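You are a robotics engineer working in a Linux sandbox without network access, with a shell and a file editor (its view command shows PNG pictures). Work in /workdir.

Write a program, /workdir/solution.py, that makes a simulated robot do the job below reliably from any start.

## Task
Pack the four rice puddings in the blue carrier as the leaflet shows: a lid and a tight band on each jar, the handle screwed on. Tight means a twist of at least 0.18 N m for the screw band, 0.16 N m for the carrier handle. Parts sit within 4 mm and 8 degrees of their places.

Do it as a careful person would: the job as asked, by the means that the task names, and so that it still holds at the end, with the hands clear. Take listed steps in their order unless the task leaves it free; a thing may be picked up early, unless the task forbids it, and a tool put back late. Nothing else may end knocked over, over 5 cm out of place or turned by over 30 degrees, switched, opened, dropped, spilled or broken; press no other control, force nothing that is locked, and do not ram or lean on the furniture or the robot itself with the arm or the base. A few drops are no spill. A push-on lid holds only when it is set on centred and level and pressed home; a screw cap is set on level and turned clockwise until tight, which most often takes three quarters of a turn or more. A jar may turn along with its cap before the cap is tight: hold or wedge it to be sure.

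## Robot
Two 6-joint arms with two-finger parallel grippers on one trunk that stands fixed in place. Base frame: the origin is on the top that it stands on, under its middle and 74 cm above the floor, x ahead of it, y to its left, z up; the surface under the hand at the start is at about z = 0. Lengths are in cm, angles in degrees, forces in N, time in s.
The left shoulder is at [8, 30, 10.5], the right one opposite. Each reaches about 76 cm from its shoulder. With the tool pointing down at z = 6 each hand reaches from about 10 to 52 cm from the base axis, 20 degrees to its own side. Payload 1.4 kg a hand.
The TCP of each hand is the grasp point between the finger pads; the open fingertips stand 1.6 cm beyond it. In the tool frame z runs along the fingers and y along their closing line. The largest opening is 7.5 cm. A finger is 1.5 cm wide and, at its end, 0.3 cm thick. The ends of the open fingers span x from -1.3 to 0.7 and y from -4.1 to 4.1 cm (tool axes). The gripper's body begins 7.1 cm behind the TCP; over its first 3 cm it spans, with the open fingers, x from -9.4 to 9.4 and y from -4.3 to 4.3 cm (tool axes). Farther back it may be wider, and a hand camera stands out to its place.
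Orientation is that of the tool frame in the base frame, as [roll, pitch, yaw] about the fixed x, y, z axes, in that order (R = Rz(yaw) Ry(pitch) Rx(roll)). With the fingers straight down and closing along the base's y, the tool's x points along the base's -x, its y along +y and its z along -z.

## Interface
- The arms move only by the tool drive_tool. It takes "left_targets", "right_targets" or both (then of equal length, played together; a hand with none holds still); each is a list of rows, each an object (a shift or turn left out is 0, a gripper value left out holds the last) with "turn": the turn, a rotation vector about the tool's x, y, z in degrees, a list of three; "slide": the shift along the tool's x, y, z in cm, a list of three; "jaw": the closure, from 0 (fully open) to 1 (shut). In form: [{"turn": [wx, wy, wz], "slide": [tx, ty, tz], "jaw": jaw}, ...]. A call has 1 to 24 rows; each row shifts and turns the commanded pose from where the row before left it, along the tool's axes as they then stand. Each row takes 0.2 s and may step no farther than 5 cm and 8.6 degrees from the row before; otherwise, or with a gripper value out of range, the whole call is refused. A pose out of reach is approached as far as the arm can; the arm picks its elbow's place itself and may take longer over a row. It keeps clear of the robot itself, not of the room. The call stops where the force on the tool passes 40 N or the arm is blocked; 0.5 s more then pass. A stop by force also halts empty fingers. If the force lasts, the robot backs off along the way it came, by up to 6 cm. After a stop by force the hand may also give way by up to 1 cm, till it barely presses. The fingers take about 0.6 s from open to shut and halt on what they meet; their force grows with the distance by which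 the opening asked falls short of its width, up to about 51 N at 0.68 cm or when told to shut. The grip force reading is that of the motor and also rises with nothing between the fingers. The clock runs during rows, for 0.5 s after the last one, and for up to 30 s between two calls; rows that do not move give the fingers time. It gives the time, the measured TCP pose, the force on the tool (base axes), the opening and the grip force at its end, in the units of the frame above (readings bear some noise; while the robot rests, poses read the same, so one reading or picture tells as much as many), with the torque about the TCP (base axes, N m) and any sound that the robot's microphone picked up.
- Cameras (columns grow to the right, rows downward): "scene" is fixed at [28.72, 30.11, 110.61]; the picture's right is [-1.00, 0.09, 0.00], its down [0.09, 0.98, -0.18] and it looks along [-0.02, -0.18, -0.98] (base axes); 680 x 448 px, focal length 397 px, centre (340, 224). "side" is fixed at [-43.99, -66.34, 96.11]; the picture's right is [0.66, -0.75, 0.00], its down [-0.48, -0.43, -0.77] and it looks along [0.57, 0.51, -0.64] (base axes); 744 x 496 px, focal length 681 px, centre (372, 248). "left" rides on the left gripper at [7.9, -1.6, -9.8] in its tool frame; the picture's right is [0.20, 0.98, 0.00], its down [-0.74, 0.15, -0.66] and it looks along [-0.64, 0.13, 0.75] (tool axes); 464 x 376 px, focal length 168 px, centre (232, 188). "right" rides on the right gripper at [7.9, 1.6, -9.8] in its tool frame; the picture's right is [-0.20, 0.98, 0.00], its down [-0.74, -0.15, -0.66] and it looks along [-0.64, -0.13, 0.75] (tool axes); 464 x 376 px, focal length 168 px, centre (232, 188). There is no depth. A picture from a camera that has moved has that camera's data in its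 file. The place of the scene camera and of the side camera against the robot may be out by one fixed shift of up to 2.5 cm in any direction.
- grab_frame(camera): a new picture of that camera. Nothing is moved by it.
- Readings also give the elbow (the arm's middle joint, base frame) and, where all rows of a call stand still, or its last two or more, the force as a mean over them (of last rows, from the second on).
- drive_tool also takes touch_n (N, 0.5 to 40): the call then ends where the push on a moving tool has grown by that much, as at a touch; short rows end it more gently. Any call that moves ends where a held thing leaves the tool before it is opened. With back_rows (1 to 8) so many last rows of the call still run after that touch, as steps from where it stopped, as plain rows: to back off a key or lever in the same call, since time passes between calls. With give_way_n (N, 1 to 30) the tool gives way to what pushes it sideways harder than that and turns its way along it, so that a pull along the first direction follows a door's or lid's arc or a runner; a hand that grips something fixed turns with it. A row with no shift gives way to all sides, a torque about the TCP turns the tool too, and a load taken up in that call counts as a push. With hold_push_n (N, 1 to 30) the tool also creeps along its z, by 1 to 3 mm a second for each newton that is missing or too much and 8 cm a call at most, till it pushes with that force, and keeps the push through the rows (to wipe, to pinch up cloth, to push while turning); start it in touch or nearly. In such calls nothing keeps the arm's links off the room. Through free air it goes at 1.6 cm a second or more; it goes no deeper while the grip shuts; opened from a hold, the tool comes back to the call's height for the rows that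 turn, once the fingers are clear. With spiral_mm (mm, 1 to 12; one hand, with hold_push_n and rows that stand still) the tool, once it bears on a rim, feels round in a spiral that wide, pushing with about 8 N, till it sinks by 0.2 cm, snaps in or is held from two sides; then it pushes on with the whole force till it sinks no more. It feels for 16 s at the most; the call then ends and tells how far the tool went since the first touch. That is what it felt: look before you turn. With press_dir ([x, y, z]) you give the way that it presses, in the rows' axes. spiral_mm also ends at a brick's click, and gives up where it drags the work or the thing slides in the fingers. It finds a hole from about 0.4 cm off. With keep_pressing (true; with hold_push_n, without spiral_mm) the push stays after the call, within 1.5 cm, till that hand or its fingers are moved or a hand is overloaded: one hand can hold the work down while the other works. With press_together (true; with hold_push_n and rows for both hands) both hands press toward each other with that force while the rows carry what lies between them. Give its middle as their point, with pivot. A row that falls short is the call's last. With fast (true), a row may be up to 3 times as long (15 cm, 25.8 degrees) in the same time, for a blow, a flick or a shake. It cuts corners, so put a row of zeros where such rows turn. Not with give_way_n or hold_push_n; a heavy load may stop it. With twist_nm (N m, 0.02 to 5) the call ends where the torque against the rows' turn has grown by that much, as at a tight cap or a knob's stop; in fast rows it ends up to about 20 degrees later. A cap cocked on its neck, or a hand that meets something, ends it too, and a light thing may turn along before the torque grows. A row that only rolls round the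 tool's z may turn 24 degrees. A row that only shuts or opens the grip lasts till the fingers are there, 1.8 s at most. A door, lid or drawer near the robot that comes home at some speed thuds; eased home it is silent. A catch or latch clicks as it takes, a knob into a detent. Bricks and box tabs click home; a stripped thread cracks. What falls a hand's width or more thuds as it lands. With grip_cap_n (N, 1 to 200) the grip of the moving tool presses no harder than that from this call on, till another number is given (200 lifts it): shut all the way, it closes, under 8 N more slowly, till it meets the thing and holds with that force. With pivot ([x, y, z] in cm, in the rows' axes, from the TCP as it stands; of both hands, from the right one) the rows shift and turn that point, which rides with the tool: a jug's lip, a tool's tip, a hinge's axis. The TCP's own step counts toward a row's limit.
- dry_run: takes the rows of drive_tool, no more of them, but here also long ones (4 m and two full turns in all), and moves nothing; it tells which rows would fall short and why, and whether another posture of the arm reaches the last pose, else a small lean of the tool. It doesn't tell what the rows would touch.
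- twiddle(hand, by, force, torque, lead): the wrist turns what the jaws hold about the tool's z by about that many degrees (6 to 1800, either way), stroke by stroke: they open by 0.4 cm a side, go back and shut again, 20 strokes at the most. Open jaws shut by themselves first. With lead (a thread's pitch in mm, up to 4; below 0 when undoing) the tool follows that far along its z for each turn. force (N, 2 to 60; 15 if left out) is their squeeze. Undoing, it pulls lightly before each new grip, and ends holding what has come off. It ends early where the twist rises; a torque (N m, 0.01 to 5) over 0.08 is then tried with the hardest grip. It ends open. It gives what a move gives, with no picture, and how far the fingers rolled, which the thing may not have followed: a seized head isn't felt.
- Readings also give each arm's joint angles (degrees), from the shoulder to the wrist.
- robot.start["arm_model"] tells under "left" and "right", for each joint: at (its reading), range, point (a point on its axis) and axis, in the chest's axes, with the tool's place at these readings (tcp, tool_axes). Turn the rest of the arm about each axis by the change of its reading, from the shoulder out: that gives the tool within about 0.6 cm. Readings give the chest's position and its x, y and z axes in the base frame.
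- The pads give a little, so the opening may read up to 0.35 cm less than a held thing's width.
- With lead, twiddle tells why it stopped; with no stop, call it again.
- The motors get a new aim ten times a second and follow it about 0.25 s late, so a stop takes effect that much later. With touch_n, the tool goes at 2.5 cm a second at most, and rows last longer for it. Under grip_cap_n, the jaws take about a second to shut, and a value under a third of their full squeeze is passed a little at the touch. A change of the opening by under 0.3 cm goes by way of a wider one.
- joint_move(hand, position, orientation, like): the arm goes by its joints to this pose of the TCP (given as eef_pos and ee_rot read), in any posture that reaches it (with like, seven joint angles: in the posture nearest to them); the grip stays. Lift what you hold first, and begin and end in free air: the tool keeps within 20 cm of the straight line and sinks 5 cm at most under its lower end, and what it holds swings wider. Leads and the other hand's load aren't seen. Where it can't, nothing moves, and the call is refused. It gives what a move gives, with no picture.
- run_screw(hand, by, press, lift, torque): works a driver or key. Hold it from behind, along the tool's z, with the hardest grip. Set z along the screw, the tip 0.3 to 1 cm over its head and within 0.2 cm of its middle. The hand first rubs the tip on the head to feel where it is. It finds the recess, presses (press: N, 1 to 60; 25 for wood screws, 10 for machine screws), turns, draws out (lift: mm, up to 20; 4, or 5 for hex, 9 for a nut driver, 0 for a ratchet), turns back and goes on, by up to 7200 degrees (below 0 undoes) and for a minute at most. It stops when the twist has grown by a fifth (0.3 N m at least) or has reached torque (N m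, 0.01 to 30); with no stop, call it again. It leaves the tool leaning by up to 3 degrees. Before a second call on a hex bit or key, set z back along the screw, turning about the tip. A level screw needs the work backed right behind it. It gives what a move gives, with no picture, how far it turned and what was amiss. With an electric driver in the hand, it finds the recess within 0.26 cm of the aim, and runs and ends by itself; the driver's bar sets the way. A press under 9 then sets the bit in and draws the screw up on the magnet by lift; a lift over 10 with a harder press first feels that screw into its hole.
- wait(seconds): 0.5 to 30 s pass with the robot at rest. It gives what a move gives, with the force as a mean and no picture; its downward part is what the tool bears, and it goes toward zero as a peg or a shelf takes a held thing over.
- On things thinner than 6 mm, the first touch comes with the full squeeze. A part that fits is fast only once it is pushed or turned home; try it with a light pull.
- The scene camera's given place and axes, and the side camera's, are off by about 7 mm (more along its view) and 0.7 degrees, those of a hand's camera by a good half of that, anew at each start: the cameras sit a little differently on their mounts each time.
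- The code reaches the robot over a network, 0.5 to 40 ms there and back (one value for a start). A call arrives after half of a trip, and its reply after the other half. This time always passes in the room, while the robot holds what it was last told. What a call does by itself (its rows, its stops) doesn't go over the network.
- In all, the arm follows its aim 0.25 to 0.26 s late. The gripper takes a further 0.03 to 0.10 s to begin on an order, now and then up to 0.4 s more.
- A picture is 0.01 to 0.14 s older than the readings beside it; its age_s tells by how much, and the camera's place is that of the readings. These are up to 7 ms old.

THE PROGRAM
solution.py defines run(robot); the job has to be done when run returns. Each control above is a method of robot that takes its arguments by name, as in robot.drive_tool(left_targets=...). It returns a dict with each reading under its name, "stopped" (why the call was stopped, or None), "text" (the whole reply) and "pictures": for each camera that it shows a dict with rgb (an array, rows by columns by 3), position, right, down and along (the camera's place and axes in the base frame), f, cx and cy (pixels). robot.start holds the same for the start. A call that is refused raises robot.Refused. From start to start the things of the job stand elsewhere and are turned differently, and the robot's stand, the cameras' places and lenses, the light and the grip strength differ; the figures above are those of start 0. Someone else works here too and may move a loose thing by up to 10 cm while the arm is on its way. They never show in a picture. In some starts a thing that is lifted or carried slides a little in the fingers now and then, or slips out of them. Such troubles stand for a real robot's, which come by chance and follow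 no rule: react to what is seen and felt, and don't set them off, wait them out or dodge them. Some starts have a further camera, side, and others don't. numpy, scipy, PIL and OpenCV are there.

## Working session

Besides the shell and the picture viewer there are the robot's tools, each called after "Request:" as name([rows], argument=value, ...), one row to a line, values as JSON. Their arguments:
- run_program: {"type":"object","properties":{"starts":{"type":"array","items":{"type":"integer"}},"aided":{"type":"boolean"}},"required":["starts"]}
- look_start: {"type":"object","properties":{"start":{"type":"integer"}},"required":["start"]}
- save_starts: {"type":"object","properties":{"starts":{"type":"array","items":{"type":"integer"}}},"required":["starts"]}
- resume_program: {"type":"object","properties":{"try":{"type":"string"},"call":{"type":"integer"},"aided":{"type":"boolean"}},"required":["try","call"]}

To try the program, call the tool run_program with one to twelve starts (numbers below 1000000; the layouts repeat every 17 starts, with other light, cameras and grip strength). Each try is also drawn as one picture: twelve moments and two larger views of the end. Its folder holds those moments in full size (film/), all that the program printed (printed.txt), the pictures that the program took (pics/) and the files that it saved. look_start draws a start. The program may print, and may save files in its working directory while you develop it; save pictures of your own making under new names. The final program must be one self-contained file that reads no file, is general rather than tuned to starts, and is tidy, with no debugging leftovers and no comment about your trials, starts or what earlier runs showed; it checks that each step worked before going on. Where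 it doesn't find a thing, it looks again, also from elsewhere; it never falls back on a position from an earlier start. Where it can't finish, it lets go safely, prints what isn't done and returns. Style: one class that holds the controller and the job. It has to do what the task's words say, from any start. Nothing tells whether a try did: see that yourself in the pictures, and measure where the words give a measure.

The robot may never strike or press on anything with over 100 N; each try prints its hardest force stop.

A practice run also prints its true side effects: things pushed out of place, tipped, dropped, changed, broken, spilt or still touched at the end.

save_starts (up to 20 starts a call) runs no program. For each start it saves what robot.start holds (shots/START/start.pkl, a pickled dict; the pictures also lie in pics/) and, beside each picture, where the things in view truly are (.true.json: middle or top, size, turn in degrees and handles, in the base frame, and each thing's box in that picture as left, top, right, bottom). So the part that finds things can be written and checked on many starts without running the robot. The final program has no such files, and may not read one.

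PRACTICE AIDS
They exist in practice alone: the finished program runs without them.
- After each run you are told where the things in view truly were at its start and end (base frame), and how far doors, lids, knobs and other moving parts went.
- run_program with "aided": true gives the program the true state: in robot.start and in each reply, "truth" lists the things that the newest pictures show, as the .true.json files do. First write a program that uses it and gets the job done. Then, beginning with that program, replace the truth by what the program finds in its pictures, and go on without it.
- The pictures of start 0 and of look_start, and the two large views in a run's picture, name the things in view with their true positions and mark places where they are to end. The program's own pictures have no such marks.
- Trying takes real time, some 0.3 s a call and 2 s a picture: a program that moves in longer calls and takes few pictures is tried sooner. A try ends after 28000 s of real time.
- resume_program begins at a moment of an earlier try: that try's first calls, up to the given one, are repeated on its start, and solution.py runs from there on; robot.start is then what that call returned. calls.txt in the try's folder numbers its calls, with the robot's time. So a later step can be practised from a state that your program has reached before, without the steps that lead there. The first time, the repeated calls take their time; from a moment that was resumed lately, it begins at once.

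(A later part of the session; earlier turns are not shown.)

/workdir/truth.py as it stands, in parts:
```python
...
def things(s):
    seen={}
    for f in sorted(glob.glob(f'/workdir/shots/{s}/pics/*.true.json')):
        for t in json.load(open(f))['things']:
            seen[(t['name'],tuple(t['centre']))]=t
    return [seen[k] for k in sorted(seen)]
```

```bash
cd /workdir && cat xcore.py && cat calfit.py && cat calmodel.py && cat truth.py && cat lg.sh
```

```text
import pickle,sys
np.set_printoptions(precision=2,suppress=True,linewidth=200)
LINKS=[(1,(0,0,13),1.2),(2,(12,0,5),0.9),(3,(4,0,2),0.45),(4,(3,0,0),0.4),(5,(8,0,0),0.6)]
def grav(h,q):
    F=frames(h,q); ax=[2,1,1,1,2,0]; t=np.zeros(6)
    for j in range(6):
        for k,c,w in LINKS:
            if k>=j: t[j]+=np.cross(apply(F[k],np.array(c,float))-F[j][:3,3],[0,0,-9.81*w])@F[j][:3,ax[j]]/100
    return t
SAG=np.radians([0,.07,.1,.4,.2,0])
def tool(p,yaw,lean): return pose(rz(np.radians(yaw))@ry(np.pi-np.radians(lean)),p)
def up(T,z): T=T.copy(); T[2,3]+=z; return T
class X:
    def __init__(s,robot,off):
        s.robot=robot; s.r=robot.start; s.off={h:np.radians(off[h]) for h in SIDE}; s.cmd={h:read_pose(s.r,h) for h in SIDE}; s.log=[]; s.B={h:pose(expm(np.radians([*BASE[h][:2],0])),BASE[h][2:]) for h in SIDE}; s.out=open('log.txt','w'); s.truth=s.r.get('truth')
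    def p(s,*a): print(*a,file=s.out,flush=True)
    def true(s,h,T=None):
        q=ik(h,read_pose(s.r,h) if T is None else T); return s.B[h]@fk(h,q+s.off[h]+SAG*grav(h,q))
    def read(s,h,T):
        q=ik(h,inv(s.B[h])@T); q=q-s.off[h]-SAG*grav(h,q)
        if (q<LO).any() or (q>HI).any(): s.p('LIMIT',np.degrees(q))
        return fk(h,q)
    def rows(s,h,Tb,mode,cm,deg):
        Ta=s.cmd[h]; qa,qb=ik(h,Ta),ik(h,Tb); w=rotvec(Ta[:3,:3].T@Tb[:3,:3])
        for n in range(1,200):
            Ts=[fk(h,qa+(qb-qa)*i/n) if mode=='j' else pose(Ta[:3,:3]@expm(w*i/n),Ta[:3,3]+(Tb[:3,3]-Ta[:3,3])*i/n) for i in range(n+1)]
            out=s.torows(Ts)
            if all(np.linalg.norm(o['turn'])<deg and np.linalg.norm(o['slide'])<cm for o in out): return out
    def torows(s,Ts): return [{'turn':np.degrees(rotvec(d[:3,:3])).tolist(),'slide':d[:3,3].tolist()} for d in [inv(a)@b for a,b in zip(Ts,Ts[1:])]]
    def drive(s,h,rows,**kw):
        for i in range(0,len(rows),24):
            s.r=s.robot.drive_tool(**{h+'_targets':rows[i:i+24]},**kw)
            extra=[l for l in s.r['text'].split('\n') if not l.startswith(('t:','left_','right_','chest')) and 'joints allow' not in l]
            if extra or s.r['stopped']: s.p('   !',extra)
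            if s.r['stopped']: break
    def go(s,h,T,mode='l',cm=4,deg=8.4,jaw=None,**kw):
        Tb=s.read(h,T); rows=s.rows(h,Tb,mode,cm,deg)
        if jaw is not None: rows[0]['jaw']=jaw
        s.drive(h,rows,**kw); s.cmd[h]=read_pose(s.r,h) if s.r['stopped'] or 'out of reach' in s.r['text'] else Tb
    def settle(s,h,T,tol=0.05,n=4):
        for i in range(n):
            E=inv(s.true(h))@T
            if np.linalg.norm(E[:3,3])<tol: break
            s.drive(h,s.rows(h,s.cmd[h]@E,'l',4,8)); s.cmd[h]=s.cmd[h]@E
        E=inv(s.true(h))@T; s.p('   settle',i,E[:3,3],np.degrees(rotvec(E[:3,:3])))
    def jaw(s,h,j,**kw): s.drive(h,[{'jaw':j}],**kw)
    def pic(s,c,tag=''):
        g=s.robot.grab_frame(camera=c); s.truth=g.get('truth')
        s.log.append({'tag':tag,'c':c,'p':g['pictures'][c],'truth':s.truth,'T':{h:s.true(h) for h in SIDE},'r':{a:b for a,b in s.r.items() if a not in('pictures','truth','text')}})
    def st(s,h,tag):
        r=s.r; s.p(tag,r['t'],s.true(h)[:3,3],'F',r[h+'_contact_force'],'M',r[h+'_wrist_torque'],'w',r[h+'_grip_width'],r[h+'_finger_force'])
    def near(s,name,p):
        L=[t for t in s.truth if t['name']==name]
        return min(L,key=lambda t:np.linalg.norm(np.array(t['centre'])[:len(p)]-p)) if L else None
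    def obj(s,name,p,tag=''):
        t=s.near(name,p); s.p('   ',tag,name,t and (t['centre'],t['yaw'],t['tilt'])); return t
    def save(s): pickle.dump(s.log,open('log.pkl','wb'))
from kin import *
import cv2,pickle,sys
from scipy.optimize import least_squares
np.set_printoptions(precision=2,suppress=True,linewidth=200)
def segs(g,eye):
    H,pit,w,S=g; L=[];K=[]
    cs=np.array([[1,1],[-1,1],[-1,-1],[1,-1.]])
    ns=np.array([[0,1],[-1,0],[0,-1],[1,0.]])
    vis=ns@eye[:2]>S
    for i in range(4):
        a,b=cs[i]*S,cs[(i+1)%4]*S
        L.append([[*a,H],[*b,H]]);K.append(1 if vis[i] else 0)
        if vis[i]: L.append([[*a,0],[*b,0]]);K.append(2)
        if vis[i]!=vis[i-1]: L.append([[*a,0],[*a,H]] if not vis[i] else [[*a,H],[*a,0]]);K.append(0)
        for c in cs:
            L.append([[*(c*pit+cs[i]*w),H],[*(c*pit+cs[(i+1)%4]*w),H]]);K.append(3)
    return np.array(L),np.array(K)
def pts(g,eye):
    L,K=segs(g,eye); P=[];D=[];KK=[]
    for (a,b),k in zip(L,K):
        n=3 if a[2]!=b[2] else (8 if k==3 else 24); t=(np.arange(n)+1)/(n+1)
        P.append(a+(b-a)*t[:,None]); D.append(np.tile((b-a)/np.linalg.norm(b-a),(n,1))); KK+=[k]*n
    return np.vstack(P),np.vstack(D),np.array(KK)
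def proj(T,P,f=167.7,c=(231.5,187.5),k1=0):
    X=apply(T,P); x=X[:,:2]/X[:,2:]; return x*(1+k1*(x**2).sum(1,keepdims=True))*f+c
def match(img,T,g,rad):
    eye=inv(T)[:3,3]; P,D,K=pts(g,eye); u=proj(T,P); t=proj(T,P+0.01*D)-u; t/=np.linalg.norm(t,axis=1)[:,None]; n=np.c_[-t[:,1],t[:,0]]
    s=np.arange(-rad-1,rad+1.01,0.25); X=(u[:,None]+n[:,None]*s[None,:,None]).astype(np.float32)
    v=sum(cv2.remap(img,(X[...,0]+k*t[:,:1]).astype(np.float32),(X[...,1]+k*t[:,1:]).astype(np.float32),cv2.INTER_CUBIC) for k in(-1,0,1))/3
    d=v[:,8:]-v[:,:-8]; blue=(v[...,2]-v[...,0])/(v.sum(-1)+20)
    mag=np.linalg.norm(d,axis=2)
    sc=np.where((K%2==0)[:,None],mag*np.clip((blue[:,:-8]-blue[:,8:])/0.05,0,1)*(blue[:,:-8]>0.02),np.where((K==3)[:,None],d.sum(2)/1.7,mag)*(blue[:,:-8]>0.03)*(blue[:,8:]>0.05))
    j=sc.argmax(1); m=sc.max(1); jj=np.clip(j,2,sc.shape[1]-3); I=np.arange(len(j)); a,b,c=mag[I,jj-2],mag[I,jj],mag[I,jj+2]; x=u+n*(s[4:-4][jj]+np.clip(0.25*(a-c)/np.minimum(a-2*b+c,-1e-3),-.5,.5))[:,None]
    ok=(m>6)&(x[:,0]>3)&(x[:,0]<460)&(x[:,1]>3)&(x[:,1]<300)&(j>0)&(j<sc.shape[1]-1)
    return eye,ok,x,n,K
def fit(img,T,g,rads=(25,25,18,12,8,5,3,2,2)):
    for rad in rads:
        eye,ok,x,n,K=match(img,T,g,rad); P=pts(g,eye)[0]
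        if rad>10: ok&=K%2==0
        f=lambda v:((proj(T@pose(expm(v[:3]),v[3:]),P)-x)*n).sum(1)[ok]
        s=least_squares(f,np.zeros(6),loss='cauchy',f_scale=rad/5); T=T@pose(expm(s.x[:3]),s.x[3:])
    return T,np.median(abs(s.fun)),ok.mean()
if __name__=='__main__':
  for run in sys.argv[1:]:
    car,log=pickle.load(open(f'runs/{run}/cal.pkl','rb'))
    W=pose(rz(np.radians(car['yaw'])),(*car['centre'][:2],0)); g=np.array([3,4.5,2.85,9.5])
    for e in log:
        e['img']=e['p']['rgb'].astype(np.float32); e['T'],e['res'],e['ok']=fit(e['img'],inv(cam_pose(e['p']))@W,g)
    for it in range(3):
        G=[e for e in log if e['ok']>0.6][::2]; ms=[match(e['img'],e['T'],g,2.5) for e in G]
        def f(v):
            return np.concatenate([((proj(e['T']@pose(expm(v[6+6*i:9+6*i]),v[9+6*i:12+6*i]),pts([*v[:3],9.5],m[0])[0],f=167.7+v[3],k1=v[4])-m[2])*m[3]).sum(1)[m[1]&(m[4]!=2)] for i,(e,m) in enumerate(zip(G,ms))])
        from scipy.linalg import block_diag
        B=block_diag(*[np.ones(((m[1]&(m[4]!=2)).sum(),6)) for m in ms]); 
        def f2(v): v=v.copy(); v[0]=3; return f(v)
        s=least_squares(f2,np.r_[g[:3],0,0,0,np.zeros(6*len(G))],loss='cauchy',f_scale=0.4,jac_sparsity=np.hstack([np.ones((len(B),6)),B]),x_scale='jac',max_nfev=15); print(s.x[:5].round(4).tolist(),np.median(abs(s.fun))); g[1:3]=s.x[1:3]
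        for e in log: e['T'],e['res'],e['ok']=fit(e['img'],e['T'],g,(4,2,2))
    ims=[]
    for e in log[::5]:
        im=cv2.resize(e['p']['rgb'][:250,:,::-1],None,fx=1.5,fy=1.5)
        for T,c in((inv(cam_pose(e['p']))@W,(0,0,255)),(e['T'],(0,255,0))):
            for u in proj(T,pts(g,inv(T)[:3,3])[0]): cv2.circle(im,tuple(((u+.5)*1.5-.5).round().astype(int).tolist()),0,c,-1)
        ims.append(im)
    cv2.imwrite('v/a.png',np.vstack([np.hstack(ims[i:i+3]) for i in range(3,9,3)]))
    for e in log[::6]:
        E=inv(cam_pose(e['p']))@W@inv(e['T']); Tr=read_pose(e['r'],e['h']); M=inv(Tr)@cam_pose(e['p']); Et=M@E@inv(M)
        print(e['h'],'%.2f %.2f'%(e['res'],e['ok']),np.degrees(e['qc']).round(),'tcp err base',Tr[:3,:3]@Et[:3,3],'rot tool',np.degrees(rotvec(Et[:3,:3])))
    pickle.dump((W,[{k:(v if k!='p' else {a:b for a,b in v.items() if a!='rgb'}) for k,v in e.items() if k not in('img','scene','side')} for e in log]),open(f'runs/{run}/fit.pkl','wb'))
from calfit import *
def grav(h,q):
    F=frames(h,q); m=[(1,(0,0,13),1.2),(2,(12,0,5),0.9),(3,(4,0,2),0.45),(4,(3,0,0),0.4),(5,(8,0,0),0.6)]
    ax=[2,1,1,1,2,0]; t=np.zeros(6)
    for j in range(6):
        for k,c,w in m:
            if k>=j: t[j]+=np.cross(apply(F[k],np.array(c,float))-F[j][:3,3],[0,0,-9.81*w])@F[j][:3,ax[j]]/100
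    return t
def model(v,e,M,mode):
    h=e['h']; q=e['q']; d=v[:6].copy()
    if 'g' in mode: d=d+v[12:18]*e['g']
    if 'b' in mode: d=d+v[18:24]*np.tanh(e['g']/0.05)
    if 'd' in mode: d=d+v[24:30]*np.sign(e['qc']-e['qa'])
    if 's' in mode: d=d+v[30:36]*q
    return pose(expm(np.r_[np.radians(v[36:38]),0]*('B' in mode)),v[38:41])@fk(h,q+np.radians(d))@pose(p=v[9:12])@M@pose(expm(np.radians(v[6:9])))
def err(v,e,M,W,mode):
    A=model(v,e,M,mode)@e['T']; return np.r_[A[:3,3]-W[:3,3],np.degrees(rotvec(A[:3,:3]@W[:3,:3].T))]
SIG=np.r_[[3]*6,[.5]*3,[.4]*3,[1]*6,[1]*6,[1]*6,[1]*6,[1]*2,[.1,.1,.2]]
def solve(L,M,W,mode):
    sig=SIG.copy()
    if 'B' in mode: sig[38:]=1
    s=least_squares(lambda v:np.r_[np.concatenate([err(v,e,M,W,mode)/[.1,.1,.1,.3,.3,.3] for e in L]),v/sig],np.zeros(41),loss='soft_l1',max_nfev=12)
    return s.x,np.array([err(s.x,e,M,W,mode) for e in L])
if __name__=='__main__':
  for run in sys.argv[1:]:
    W,log=pickle.load(open(f'runs/{run}/fit.pkl','rb')); raw=pickle.load(open(f'runs/{run}/cal.pkl','rb'))[1]
    for e,r in zip(log,raw): e['img']=r['p']['rgb'].astype(np.float32); e['q']=ik(e['h'],read_pose(e['r'],e['h'])); e['g']=grav(e['h'],e['q'])
    out={}
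    for h in SIDE:
        L=[e for e in log if e['h']==h]; Ms=[inv(read_pose(e['r'],h))@cam_pose(e['p']) for e in L]
        M=pose(Rot.from_matrix([m[:3,:3] for m in Ms]).mean().as_matrix(),np.mean([m[:3,3] for m in Ms],0))
        for e in L: e['q']=ik(h,cam_pose(e['p'])@inv(M))
        v,_=solve([e for e in L if e['ok']>0.8],M,W,'g')
        for e in L: e['T'],e['res'],e['ok']=fit(e['img'],inv(model(v,e,M,'g'))@W,[3,4.62,2.71,9.5],(8,5,3,2,2))
        L=[e for e in L if e['ok']>0.7]; out[h]=([{k:x for k,x in e.items() if k!='img'} for e in L],M,W)
        print(run,h,len(L),np.median([e['res'] for e in L]))
        for mode in('','g','gb','gd','gs','gB','gbdsB'):
            v,R=solve(L,M,W,mode); print('%6s'%mode,np.median(abs(R),0)*1.48,'off',v[:6],'cam',v[6:12])
        print('   g',v[12:18],'b',v[18:24],'d',v[24:30],'s',v[30:36],'B',v[36:])
    pickle.dump(out,open(f'runs/{run}/fit2.pkl','wb'))
import json,glob
def things(s):
    seen={}
    for f in sorted(glob.glob(f'/workdir/shots/{s}/pics/*.true.json')):
        for t in json.load(open(f))['things']:
            seen[(t['name'],tuple(t['centre']))]=t
    return [seen[k] for k in sorted(seen)]
grep -v settle runs/$1*/log.txt | cut -c1-200 | tr -s ' ' | sed 's/pudding //; s/screw //; s/, / /g' | awk '/^ /{printf "%s",$0;next}{printf "\n%s",$0}'
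```

View /workdir/start0/pics/000_side.png

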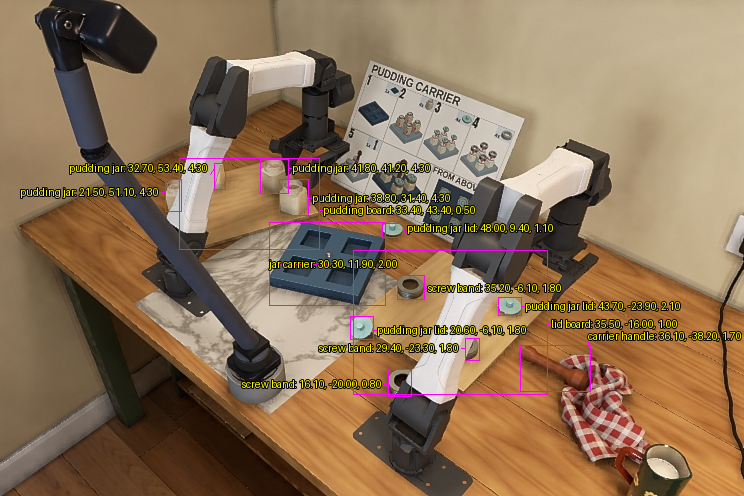

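```bash
cd /workdir && cat exp3.py | head -80; cat off3.py; python -c "
from truth import *
for s in range(17):
    L=things(s)
    print(s,' '.join('%s(%.0f,%.0f%s)'%(t['name'].split()[-1][:2],*t['centre'][:2],(' t%.0f'%t['tilt']) if t.get('tilt',0)>3 else '') for t in L))
print(things(0)[0])
"
```

```text
def run(robot):
    x=X(robot,OFF)
    try: body(x)
    finally: x.save()
def body(x):
    h='left'; J='pudding jar'; P=np.array([31.55,-.52])
    T=tool((28.7,43.8,5.6),-26,20); x.go(h,up(T,10),'j'); x.go(h,T,cm=2); x.settle(h,T); x.jaw(h,1,grip_cap_n=40); x.st(h,'shut'); x.go(h,up(T,10)); x.pic(h,'held'); x.obj(J,(28.7,43.8)); x.st(h,'held')
    G=tool((*P,4.6+3),-7,20); x.go(h,up(G,8),'j'); x.go(h,up(G,.6)); x.settle(h,up(G,.6)); x.pic(h,'over'); t=x.obj(J,P); G[:2,3]+=P-t['centre'][:2]
    for d in((0,0),):
        H=G.copy(); H[:2,3]+=d; x.go(h,up(H,.6)); x.settle(h,up(H,.6)); x.pic(h); x.obj(J,P,d)
        x.go(h,up(H,-1),cm=.3); x.st(h,'in'); x.pic(h); x.obj(J,P)
        if x.true(h)[2,3]>G[2,3]-.5:
            pd=(x.cmd[h][:3,:3].T@[0,0,-1]).tolist()
            x.go(h,up(H,0)); x.drive(h,[{}]*2,hold_push_n=8,spiral_mm=5,press_dir=pd); x.cmd[h]=read_pose(x.r,h); x.st(h,'spiral'); x.pic(h); x.obj(J,P)
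    x.go(h,up(G,-3),cm=.3,touch_n=8); x.st(h,'bottom'); x.pic(h); x.obj(J,P); x.jaw(h,0.1); x.go(h,up(G,7)); x.pic(h); t=x.obj(J,P); top=t['foot_top_z'][1]
    x.go(h,tool((30,30,18),0,20),'j')
    h='right'; N='pudding jar lid'; p=(33.8,-22.3)
    T=tool((*p,4.05),10,15); x.go(h,up(T,9),'j',jaw=.6); x.go(h,up(T,1)); x.settle(h,up(T,1)); x.drive(h,x.torows([up(T,1),T])); x.cmd[h]=x.cmd[h]@inv(up(T,1))@T; x.jaw(h,1,grip_cap_n=20); x.st(h,'shut'); x.go(h,up(T,9))
    G=tool((*P,top-.6+3.05),50,15); x.go(h,up(G,3),'j'); x.settle(h,up(G,1.2)); x.pic(h,'over'); t=x.obj(N,P); G[:2,3]+=P-t['centre'][:2]; x.settle(h,up(G,1.2))
    x.go(h,up(G,-1),cm=.3,touch_n=8); x.st(h,'lid down'); x.pic(h); x.obj(N,P); x.jaw(h,.6); x.go(h,up(G,4)); x.pic(h,'lid on'); x.obj(N,P)
    N='screw band'; p=(47.8,-27)
    T=tool((*p,3.0),10,15); x.go(h,up(T,9),'j',jaw=0); x.go(h,T); x.settle(h,T); x.jaw(h,1,grip_cap_n=30); x.st(h,'shut'); x.go(h,up(T,9))
    G=tool((*P,top+2.0),100,15); x.go(h,up(G,4),'j'); x.settle(h,up(G,1)); x.pic(h,'over'); t=x.obj(N,P); G[:2,3]+=P-t['centre'][:2]; x.settle(h,up(G,1)); x.pic(h,'over'); t=x.obj(N,P)
    x.p('CALLMARK',x.r['t'])
    def rel(D,n,**kw):
        Ts=[D(i/n)@x.cmd[h] for i in range(n+1)]; x.drive(h,x.torows(Ts),**kw); x.cmd[h]=read_pose(x.r,h) if x.r['stopped'] or 'out of reach' in x.r['text'] else Ts[-1]
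    for k in range(7):
        rel(lambda a:pose(p=(0,0,-.3*a)),1); x.st(h,'band down'); x.pic(h); x.obj(N,P)
        if x.r[h+'_contact_force'][2]>9: break
    def turn(deg,**kw):
        c=x.cmd[h][:3,3].copy(); rel(lambda a:pose(p=c)@pose(rz(np.radians(deg*a)))@pose(p=-c),int(abs(deg)/7)+1,**kw)
    for k in range(6):
        for j in range(3):
            turn(-33,twist_nm=0.25); x.st(h,'turn'); x.pic(h); x.obj(N,P)
            if x.r['stopped']: break
        x.obj('jar carrier',P); x.obj(J,P)
        if x.r['stopped']: break
        x.jaw(h,.12); turn(99); x.jaw(h,1)
    for j in range(5):
        turn(-3); x.st(h,'more'); x.pic(h); x.obj(N,P); x.obj('jar carrier',P)
OFF= {'left': [0.43, -0.45, 0.3, 0.3, -0.65, 1.07], 'right': [0.64, -0.2, -0.33, 3.46, -0.33, 1.33]} ;BASE= {'left': [0.24, -0.17, 0.45, 0.02, 0.32], 'right': [-0.2, -0.14, 1.89, -0.43, 0.11]}
MOUNT= {'left': [[0.2022, -0.74034, -0.6411, 8.00684], [0.97934, 0.15217, 0.13315, -1.61368], [-0.00102, -0.65478, 0.75581, -9.97735], [0.0, 0.0, 0.0, 1.0]], 'right': [[-0.20446, -0.73599, -0.64538, 7.61931], [0.97887, -0.15468, -0.13372, 1.63924], [-0.00141, -0.65909, 0.75206, -9.78772], [0.0, 0.0, 0.0, 1.0]]}
0 ha(36,-38 t87) ca(30,12) bo(36,-16) bo(33,43) ja(22,51) ja(33,53) ja(39,31) ja(42,41) li(21,-6 t28) li(44,-24) li(46,-11) li(48,9) ba(16,-20) ba(29,-23) ba(35,-6) ba(54,-14)
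1 ha(22,-10) ca(40,6) bo(36,-26) bo(36,33) ja(18,21 t13) ja(20,33 t16) ja(36,44) ja(51,39 t18) li(18,0) li(31,-10) li(40,-42) li(48,-10) ba(23,-35) ba(39,-12 t18) ba(46,-26) ba(54,-24)
2 ha(16,-18) ca(41,11) bo(36,-16) bo(36,42) ja(24,21) ja(26,46) ja(29,56 t18) ja(37,30) li(17,-4) li(27,-24) li(38,-9) li(46,-16) ba(20,11) ba(31,-33) ba(48,-25) ba(55,-16)
3 ha(16,-19 t87) ca(37,4) bo(35,-27) bo(34,33) ja(29,44) ja(38,19 t19) ja(47,31) ja(49,43) li(22,-5) li(34,-22) li(35,-31) li(39,-15) ba(25,-26) ba(26,-37) ba(44,-40) ba(48,-27)
4 ha(33,1) ca(39,16) bo(36,-16) bo(37,42) ja(20,27) ja(20,19) ja(26,35) ja(48,35) li(18,-11) li(29,-31 t7) li(42,-5) li(53,-22) ba(17,10) ba(21,-2 t12) ba(33,-16) ba(44,-27)
5 ha(27,-4) ca(41,12) bo(36,-16) bo(35,39) ja(17,30 t14) ja(22,39) ja(22,47) ja(36,40) li(16,8) li(21,-0) li(29,-31) li(37,-4) ba(16,-12) ba(25,9) ba(35,-13) ba(56,-14)
6 ha(33,-48) ca(38,-4) na(34,-68) bo(35,23) ja(25,38 t12) ja(30,14) ja(37,36) ja(48,25) li(22,-8) li(24,-26) li(27,-48) li(36,-20) ba(22,-39) ba(38,-36) ba(43,-51 t12) ba(55,-36)
7 ha(38,-11) ca(38,21) na(34,-38) le(63,21) ja(16,43 t12) ja(21,51) ja(23,65) ja(37,50) li(21,20) li(35,-21) li(43,-20 t28) li(48,-11) ba(16,-4) ba(19,-13 t12) ba(20,11) ba(27,-19)
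8 ha(35,-38 t87) ca(23,14) bo(30,-16) bo(30,42) ja(14,33 t14) ja(17,53) ja(31,34) ja(39,22) li(30,-14) li(36,-23) li(38,-2 t28) li(43,-28) ba(12,-8) ba(22,-31 t14) ba(38,4) ba(49,-14)
9 ha(50,-5) ca(34,5) bo(36,-21) bo(36,37) ja(22,29) ja(38,49) ja(42,24) ja(48,44) li(17,-2) li(17,-9) li(39,-10) li(47,-13) ba(16,-22) ba(24,-29) ba(38,-24) ba(46,-31)
10 ha(34,-43) ca(35,6) bo(36,-26) bo(36,34) ja(18,10) ja(26,31) ja(29,45) ja(37,27) li(18,-25) li(26,-17) li(44,-13) li(55,-27) ba(17,-15) ba(29,-37) ba(43,-33) ba(46,-22)
11 ha(41,-47 t87) ca(36,3) bo(36,-26) bo(36,32) ja(19,37 t11) ja(21,11) ja(30,47 t17) ja(30,24) li(17,-10) li(39,-13) li(49,-13) li(55,-24) ba(16,-22) ba(24,-36) ba(31,-15) ba(33,-30)
12 ha(36,-44) ca(40,5) bo(36,-26) bo(36,32) ja(26,27) ja(28,45) ja(41,36) ja(45,47 t14) li(16,5) li(16,-15) li(28,-36) li(31,-10) ba(20,-6) ba(34,-27) ba(41,-18) ba(44,-41 t13)
13 ha(42,-35) ca(35,-8) na(34,-68) bo(36,22) ja(20,6) ja(32,10) ja(41,7 t13) ja(52,20 t12) li(18,-31) li(21,-19) li(34,-53) li(47,-28) ba(20,-44 t16) ba(32,-36) ba(35,-27) ba(49,-42)
14 ha(53,-33) ca(36,-7) na(34,-68) bo(35,22) ja(26,18) ja(28,7 t14) ja(34,38 t12) ja(52,30 t14) li(17,-35) li(27,-22 t23) li(37,-21 t7) li(50,-6) ba(19,-8) ba(26,-47) ba(39,-43) ba(49,-42)
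15 ha(37,-10) ca(36,16) bo(36,-16) bo(36,42) ja(17,23) ja(29,48) ja(36,34) ja(51,41 t23) li(19,16) li(19,-0) li(29,-23) li(31,-1 t6) ba(16,-9) ba(19,-22) ba(32,-34) ba(45,-24)
16 ha(35,-30) ca(20,1) bo(36,-26) bo(36,35) ja(20,23 t13) ja(32,33) ja(39,44) ja(45,29) li(18,-22) li(33,-18) li(44,-14) li(48,15) ba(28,-28) ba(33,-43) ba(43,-33) ba(54,-24)
{'name': 'carrier handle', 'centre': [36.1, -38.2, 1.7], 'size': [3.6, 3.6, 12.2], 'yaw': 2.0, 'tilt': 87, 'foot_top_z': [-1.0, 4.3], 'box': [520, 345, 590, 391]}
```

```bash
cd /workdir && df -h . | tail -1; du -sh runs; python -c "
import pickle,cv2,numpy as np
from truth import *
s=pickle.load(open('shots/0/start.pkl','rb'))
print([ (j['at'],j['range']) for j in s['arm_model']['left']['joints']] if 'joints' in s['arm_model']['left'] else s['arm_model']['left'])
for k in range(17):
    print(k,[(t['name'][:5],t['centre'],t['size'],t['yaw']) for t in things(k) if 'board' in t['name'] or t['name'].split()[-1][:2] in('na','le')])
L=pickle.load(open('runs/005_start3/log.pkl','rb')); print([e['tag'] for e in L])
import glob
L=pickle.load(open(glob.glob('runs/006*/log.pkl')[0],'rb')); print([e['tag'] for e in L])
I=[e['p']['rgb'][...,::-1] for e in L if e['tag']][:6]
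while len(I)<6: I.append(I[0]*0)
cv2.imwrite('v/a.png',np.vstack([np.hstack(I[:3]),np.hstack(I[3:])]))
"; ls runs/006*/ runs/006*/pics | head -30
```

```text
/dev/vda        252G  1.7G   80G   3% /
287M	runs
{'at': [0.4, 25.81, 0.0, 78.04, 77.4, 89.74, 0.41], 'range': [[-148.0, 173.0], [-88.0, 118.0], [0.0, 0.0], [2.0, 175.0], [-88.0, 88.0], [2.0, 178.0], [-118.0, 118.0]], 'point': [[6.0, 30.0, -4.09], [8.0, 29.98, 0.0], [8.0, 29.98, 0.0], [19.49, 29.9, 23.77], [44.72, 29.72, 23.73], [48.51, 29.7, 16.25], [44.48, 29.71, 12.8]], 'axis': [[0.0, 0.0, -1.0], [0.007, 1.0, 0.0], [0.0, 0.0, 0.0], [0.007, 1.0, 0.0], [0.007, 1.0, 0.0], [0.9997, -0.007, -0.0218], [0.0218, 0.0043, 0.9998]], 'slides': [False, False, False, False, False, False, False], 'tcp': [39.79, 29.66, -0.2], 'tool_axes': [[-0.9998, -0.0001, 0.0218], [-0.0002, 1.0, -0.0043], [-0.0218, -0.0043, -0.9998]]}
0 [('lid b', [35.5, -16.0, 1.0], [26.0, 28.0, 2.0], -90.0), ('puddi', [33.4, 43.4, 0.5], [26.0, 28.0, 1.0], -112.0)]
1 [('lid b', [35.5, -26.0, 1.0], [26.0, 28.0, 2.0], -90.0), ('puddi', [35.6, 33.0, 0.5], [26.0, 28.0, 1.0], -93.0)]
2 [('lid b', [35.5, -16.0, 1.0], [26.0, 28.0, 2.0], -90.0), ('puddi', [35.5, 42.0, 0.5], [26.0, 28.0, 1.0], -90.0)]
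3 [('lid b', [35.1, -27.3, 1.0], [26.0, 28.0, 2.0], -94.0), ('puddi', [34.3, 33.3, 0.5], [26.0, 28.0, 1.0], -94.0)]
4 [('lid b', [35.5, -16.0, 1.0], [26.0, 28.0, 2.0], -90.0), ('puddi', [37.3, 42.1, 0.5], [26.0, 28.0, 1.0], -91.0)]
5 [('lid b', [35.5, -16.0, 1.0], [26.0, 28.0, 2.0], -90.0), ('puddi', [34.7, 39.0, 0.5], [26.0, 28.0, 1.0], -99.0)]
runs/006_start3/:
calls.txt
film
film.png
log.pkl
log.txt
pics
printed.txt
solution.py

runs/006_start3/pics:
000_left.json
000_left.png
000_right.json
000_right.png
000_scene.json
000_scene.png
000_side.json
000_side.png
010_left.json
010_left.png
018_left.json
018_left.png
025_left.json
025_left.png
027_left.json
027_left.png
034_left.json
034_left.png
037_left.jsonTraceback (most recent call last):
  File "<string>", line 7, in <module>
    print(k,[(t['name'][:5],t['centre'],t['size'],t['yaw']) for t in things(k) if 'board' in t['name'] or t['name'].split()[-1][:2] in('na','le')])
                                        ~^^^^^^^^
KeyError: 'size'
```

View /workdir/v/a.png

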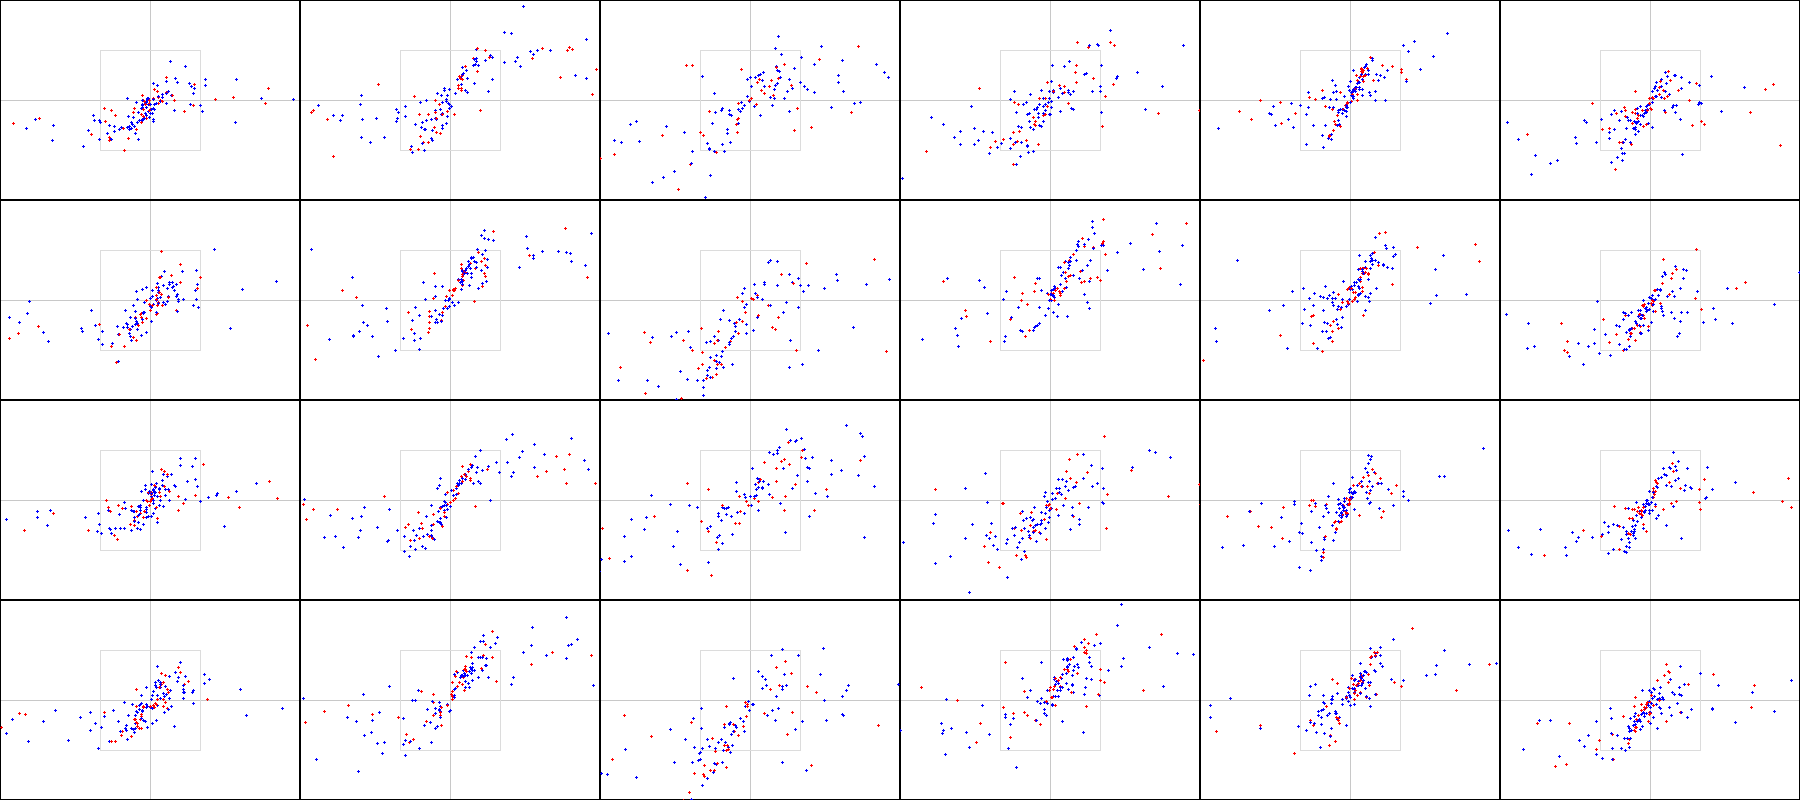

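```bash
cd /workdir && python -c "
import pickle,cv2,numpy as np
from truth import *
for k in range(6,17):
    print(k,[(t['name'][:5],t['centre'],t.get('size'),t.get('yaw')) for t in things(k) if 'board' in t['name'] or t['name'].split()[-1][:2] in('na','le')])
import glob
L=pickle.load(open(glob.glob('runs/006*/log.pkl')[0],'rb')); print([e['tag'] for e in L if e['tag']])
I=[e['p']['rgb'][...,::-1] for e in L if e['tag']][:6]
while len(I)<6: I.append(I[0]*0)
cv2.imwrite('v/b.png',np.vstack([np.hstack(I[:3]),np.hstack(I[3:])]))
"
```

```text
6 [('napki', [34.5, -67.9, 2.1], None, None), ('puddi', [34.7, 22.9, 0.5], [26.0, 28.0, 1.0], -84.0)]
7 [('napki', [34.5, -37.9, 2.1], None, None), ('puddi', [62.9, 20.7, 13.3], [42.0, 19.3, 26.5], -91.0)]
8 [('lid b', [30.5, -16.0, 1.0], [26.0, 28.0, 2.0], -90.0), ('puddi', [30.5, 42.0, 0.5], [26.0, 28.0, 1.0], -90.0)]
9 [('lid b', [35.5, -21.0, 1.0], [26.0, 28.0, 2.0], -90.0), ('puddi', [35.5, 37.0, 0.5], [26.0, 28.0, 1.0], -90.0)]
10 [('lid b', [35.5, -26.0, 1.0], [26.0, 28.0, 2.0], -90.0), ('puddi', [35.7, 34.1, 0.5], [26.0, 28.0, 1.0], -84.0)]
11 [('lid b', [35.5, -26.0, 1.0], [26.0, 28.0, 2.0], -90.0), ('puddi', [35.5, 32.0, 0.5], [26.0, 28.0, 1.0], -90.0)]
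12 [('lid b', [35.5, -26.0, 1.0], [26.0, 28.0, 2.0], -90.0), ('puddi', [36.5, 32.2, 0.5], [26.0, 28.0, 1.0], -91.0)]
13 [('napki', [34.5, -67.9, 2.1], None, None), ('puddi', [35.5, 22.0, 0.5], [26.0, 28.0, 1.0], -90.0)]
14 [('napki', [34.5, -67.9, 2.1], None, None), ('puddi', [35.1, 21.9, 0.5], [26.0, 28.0, 1.0], -94.0)]
15 [('lid b', [35.5, -16.0, 1.0], [26.0, 28.0, 2.0], -90.0), ('puddi', [35.5, 42.0, 0.5], [26.0, 28.0, 1.0], -90.0)]
16 [('lid b', [35.5, -26.0, 1.0], [26.0, 28.0, 2.0], -90.0), ('puddi', [36.3, 35.2, 0.5], [26.0, 28.0, 1.0], -91.0)]
['held', 'over', 'over', 'lid on', 'over', 'over']
```

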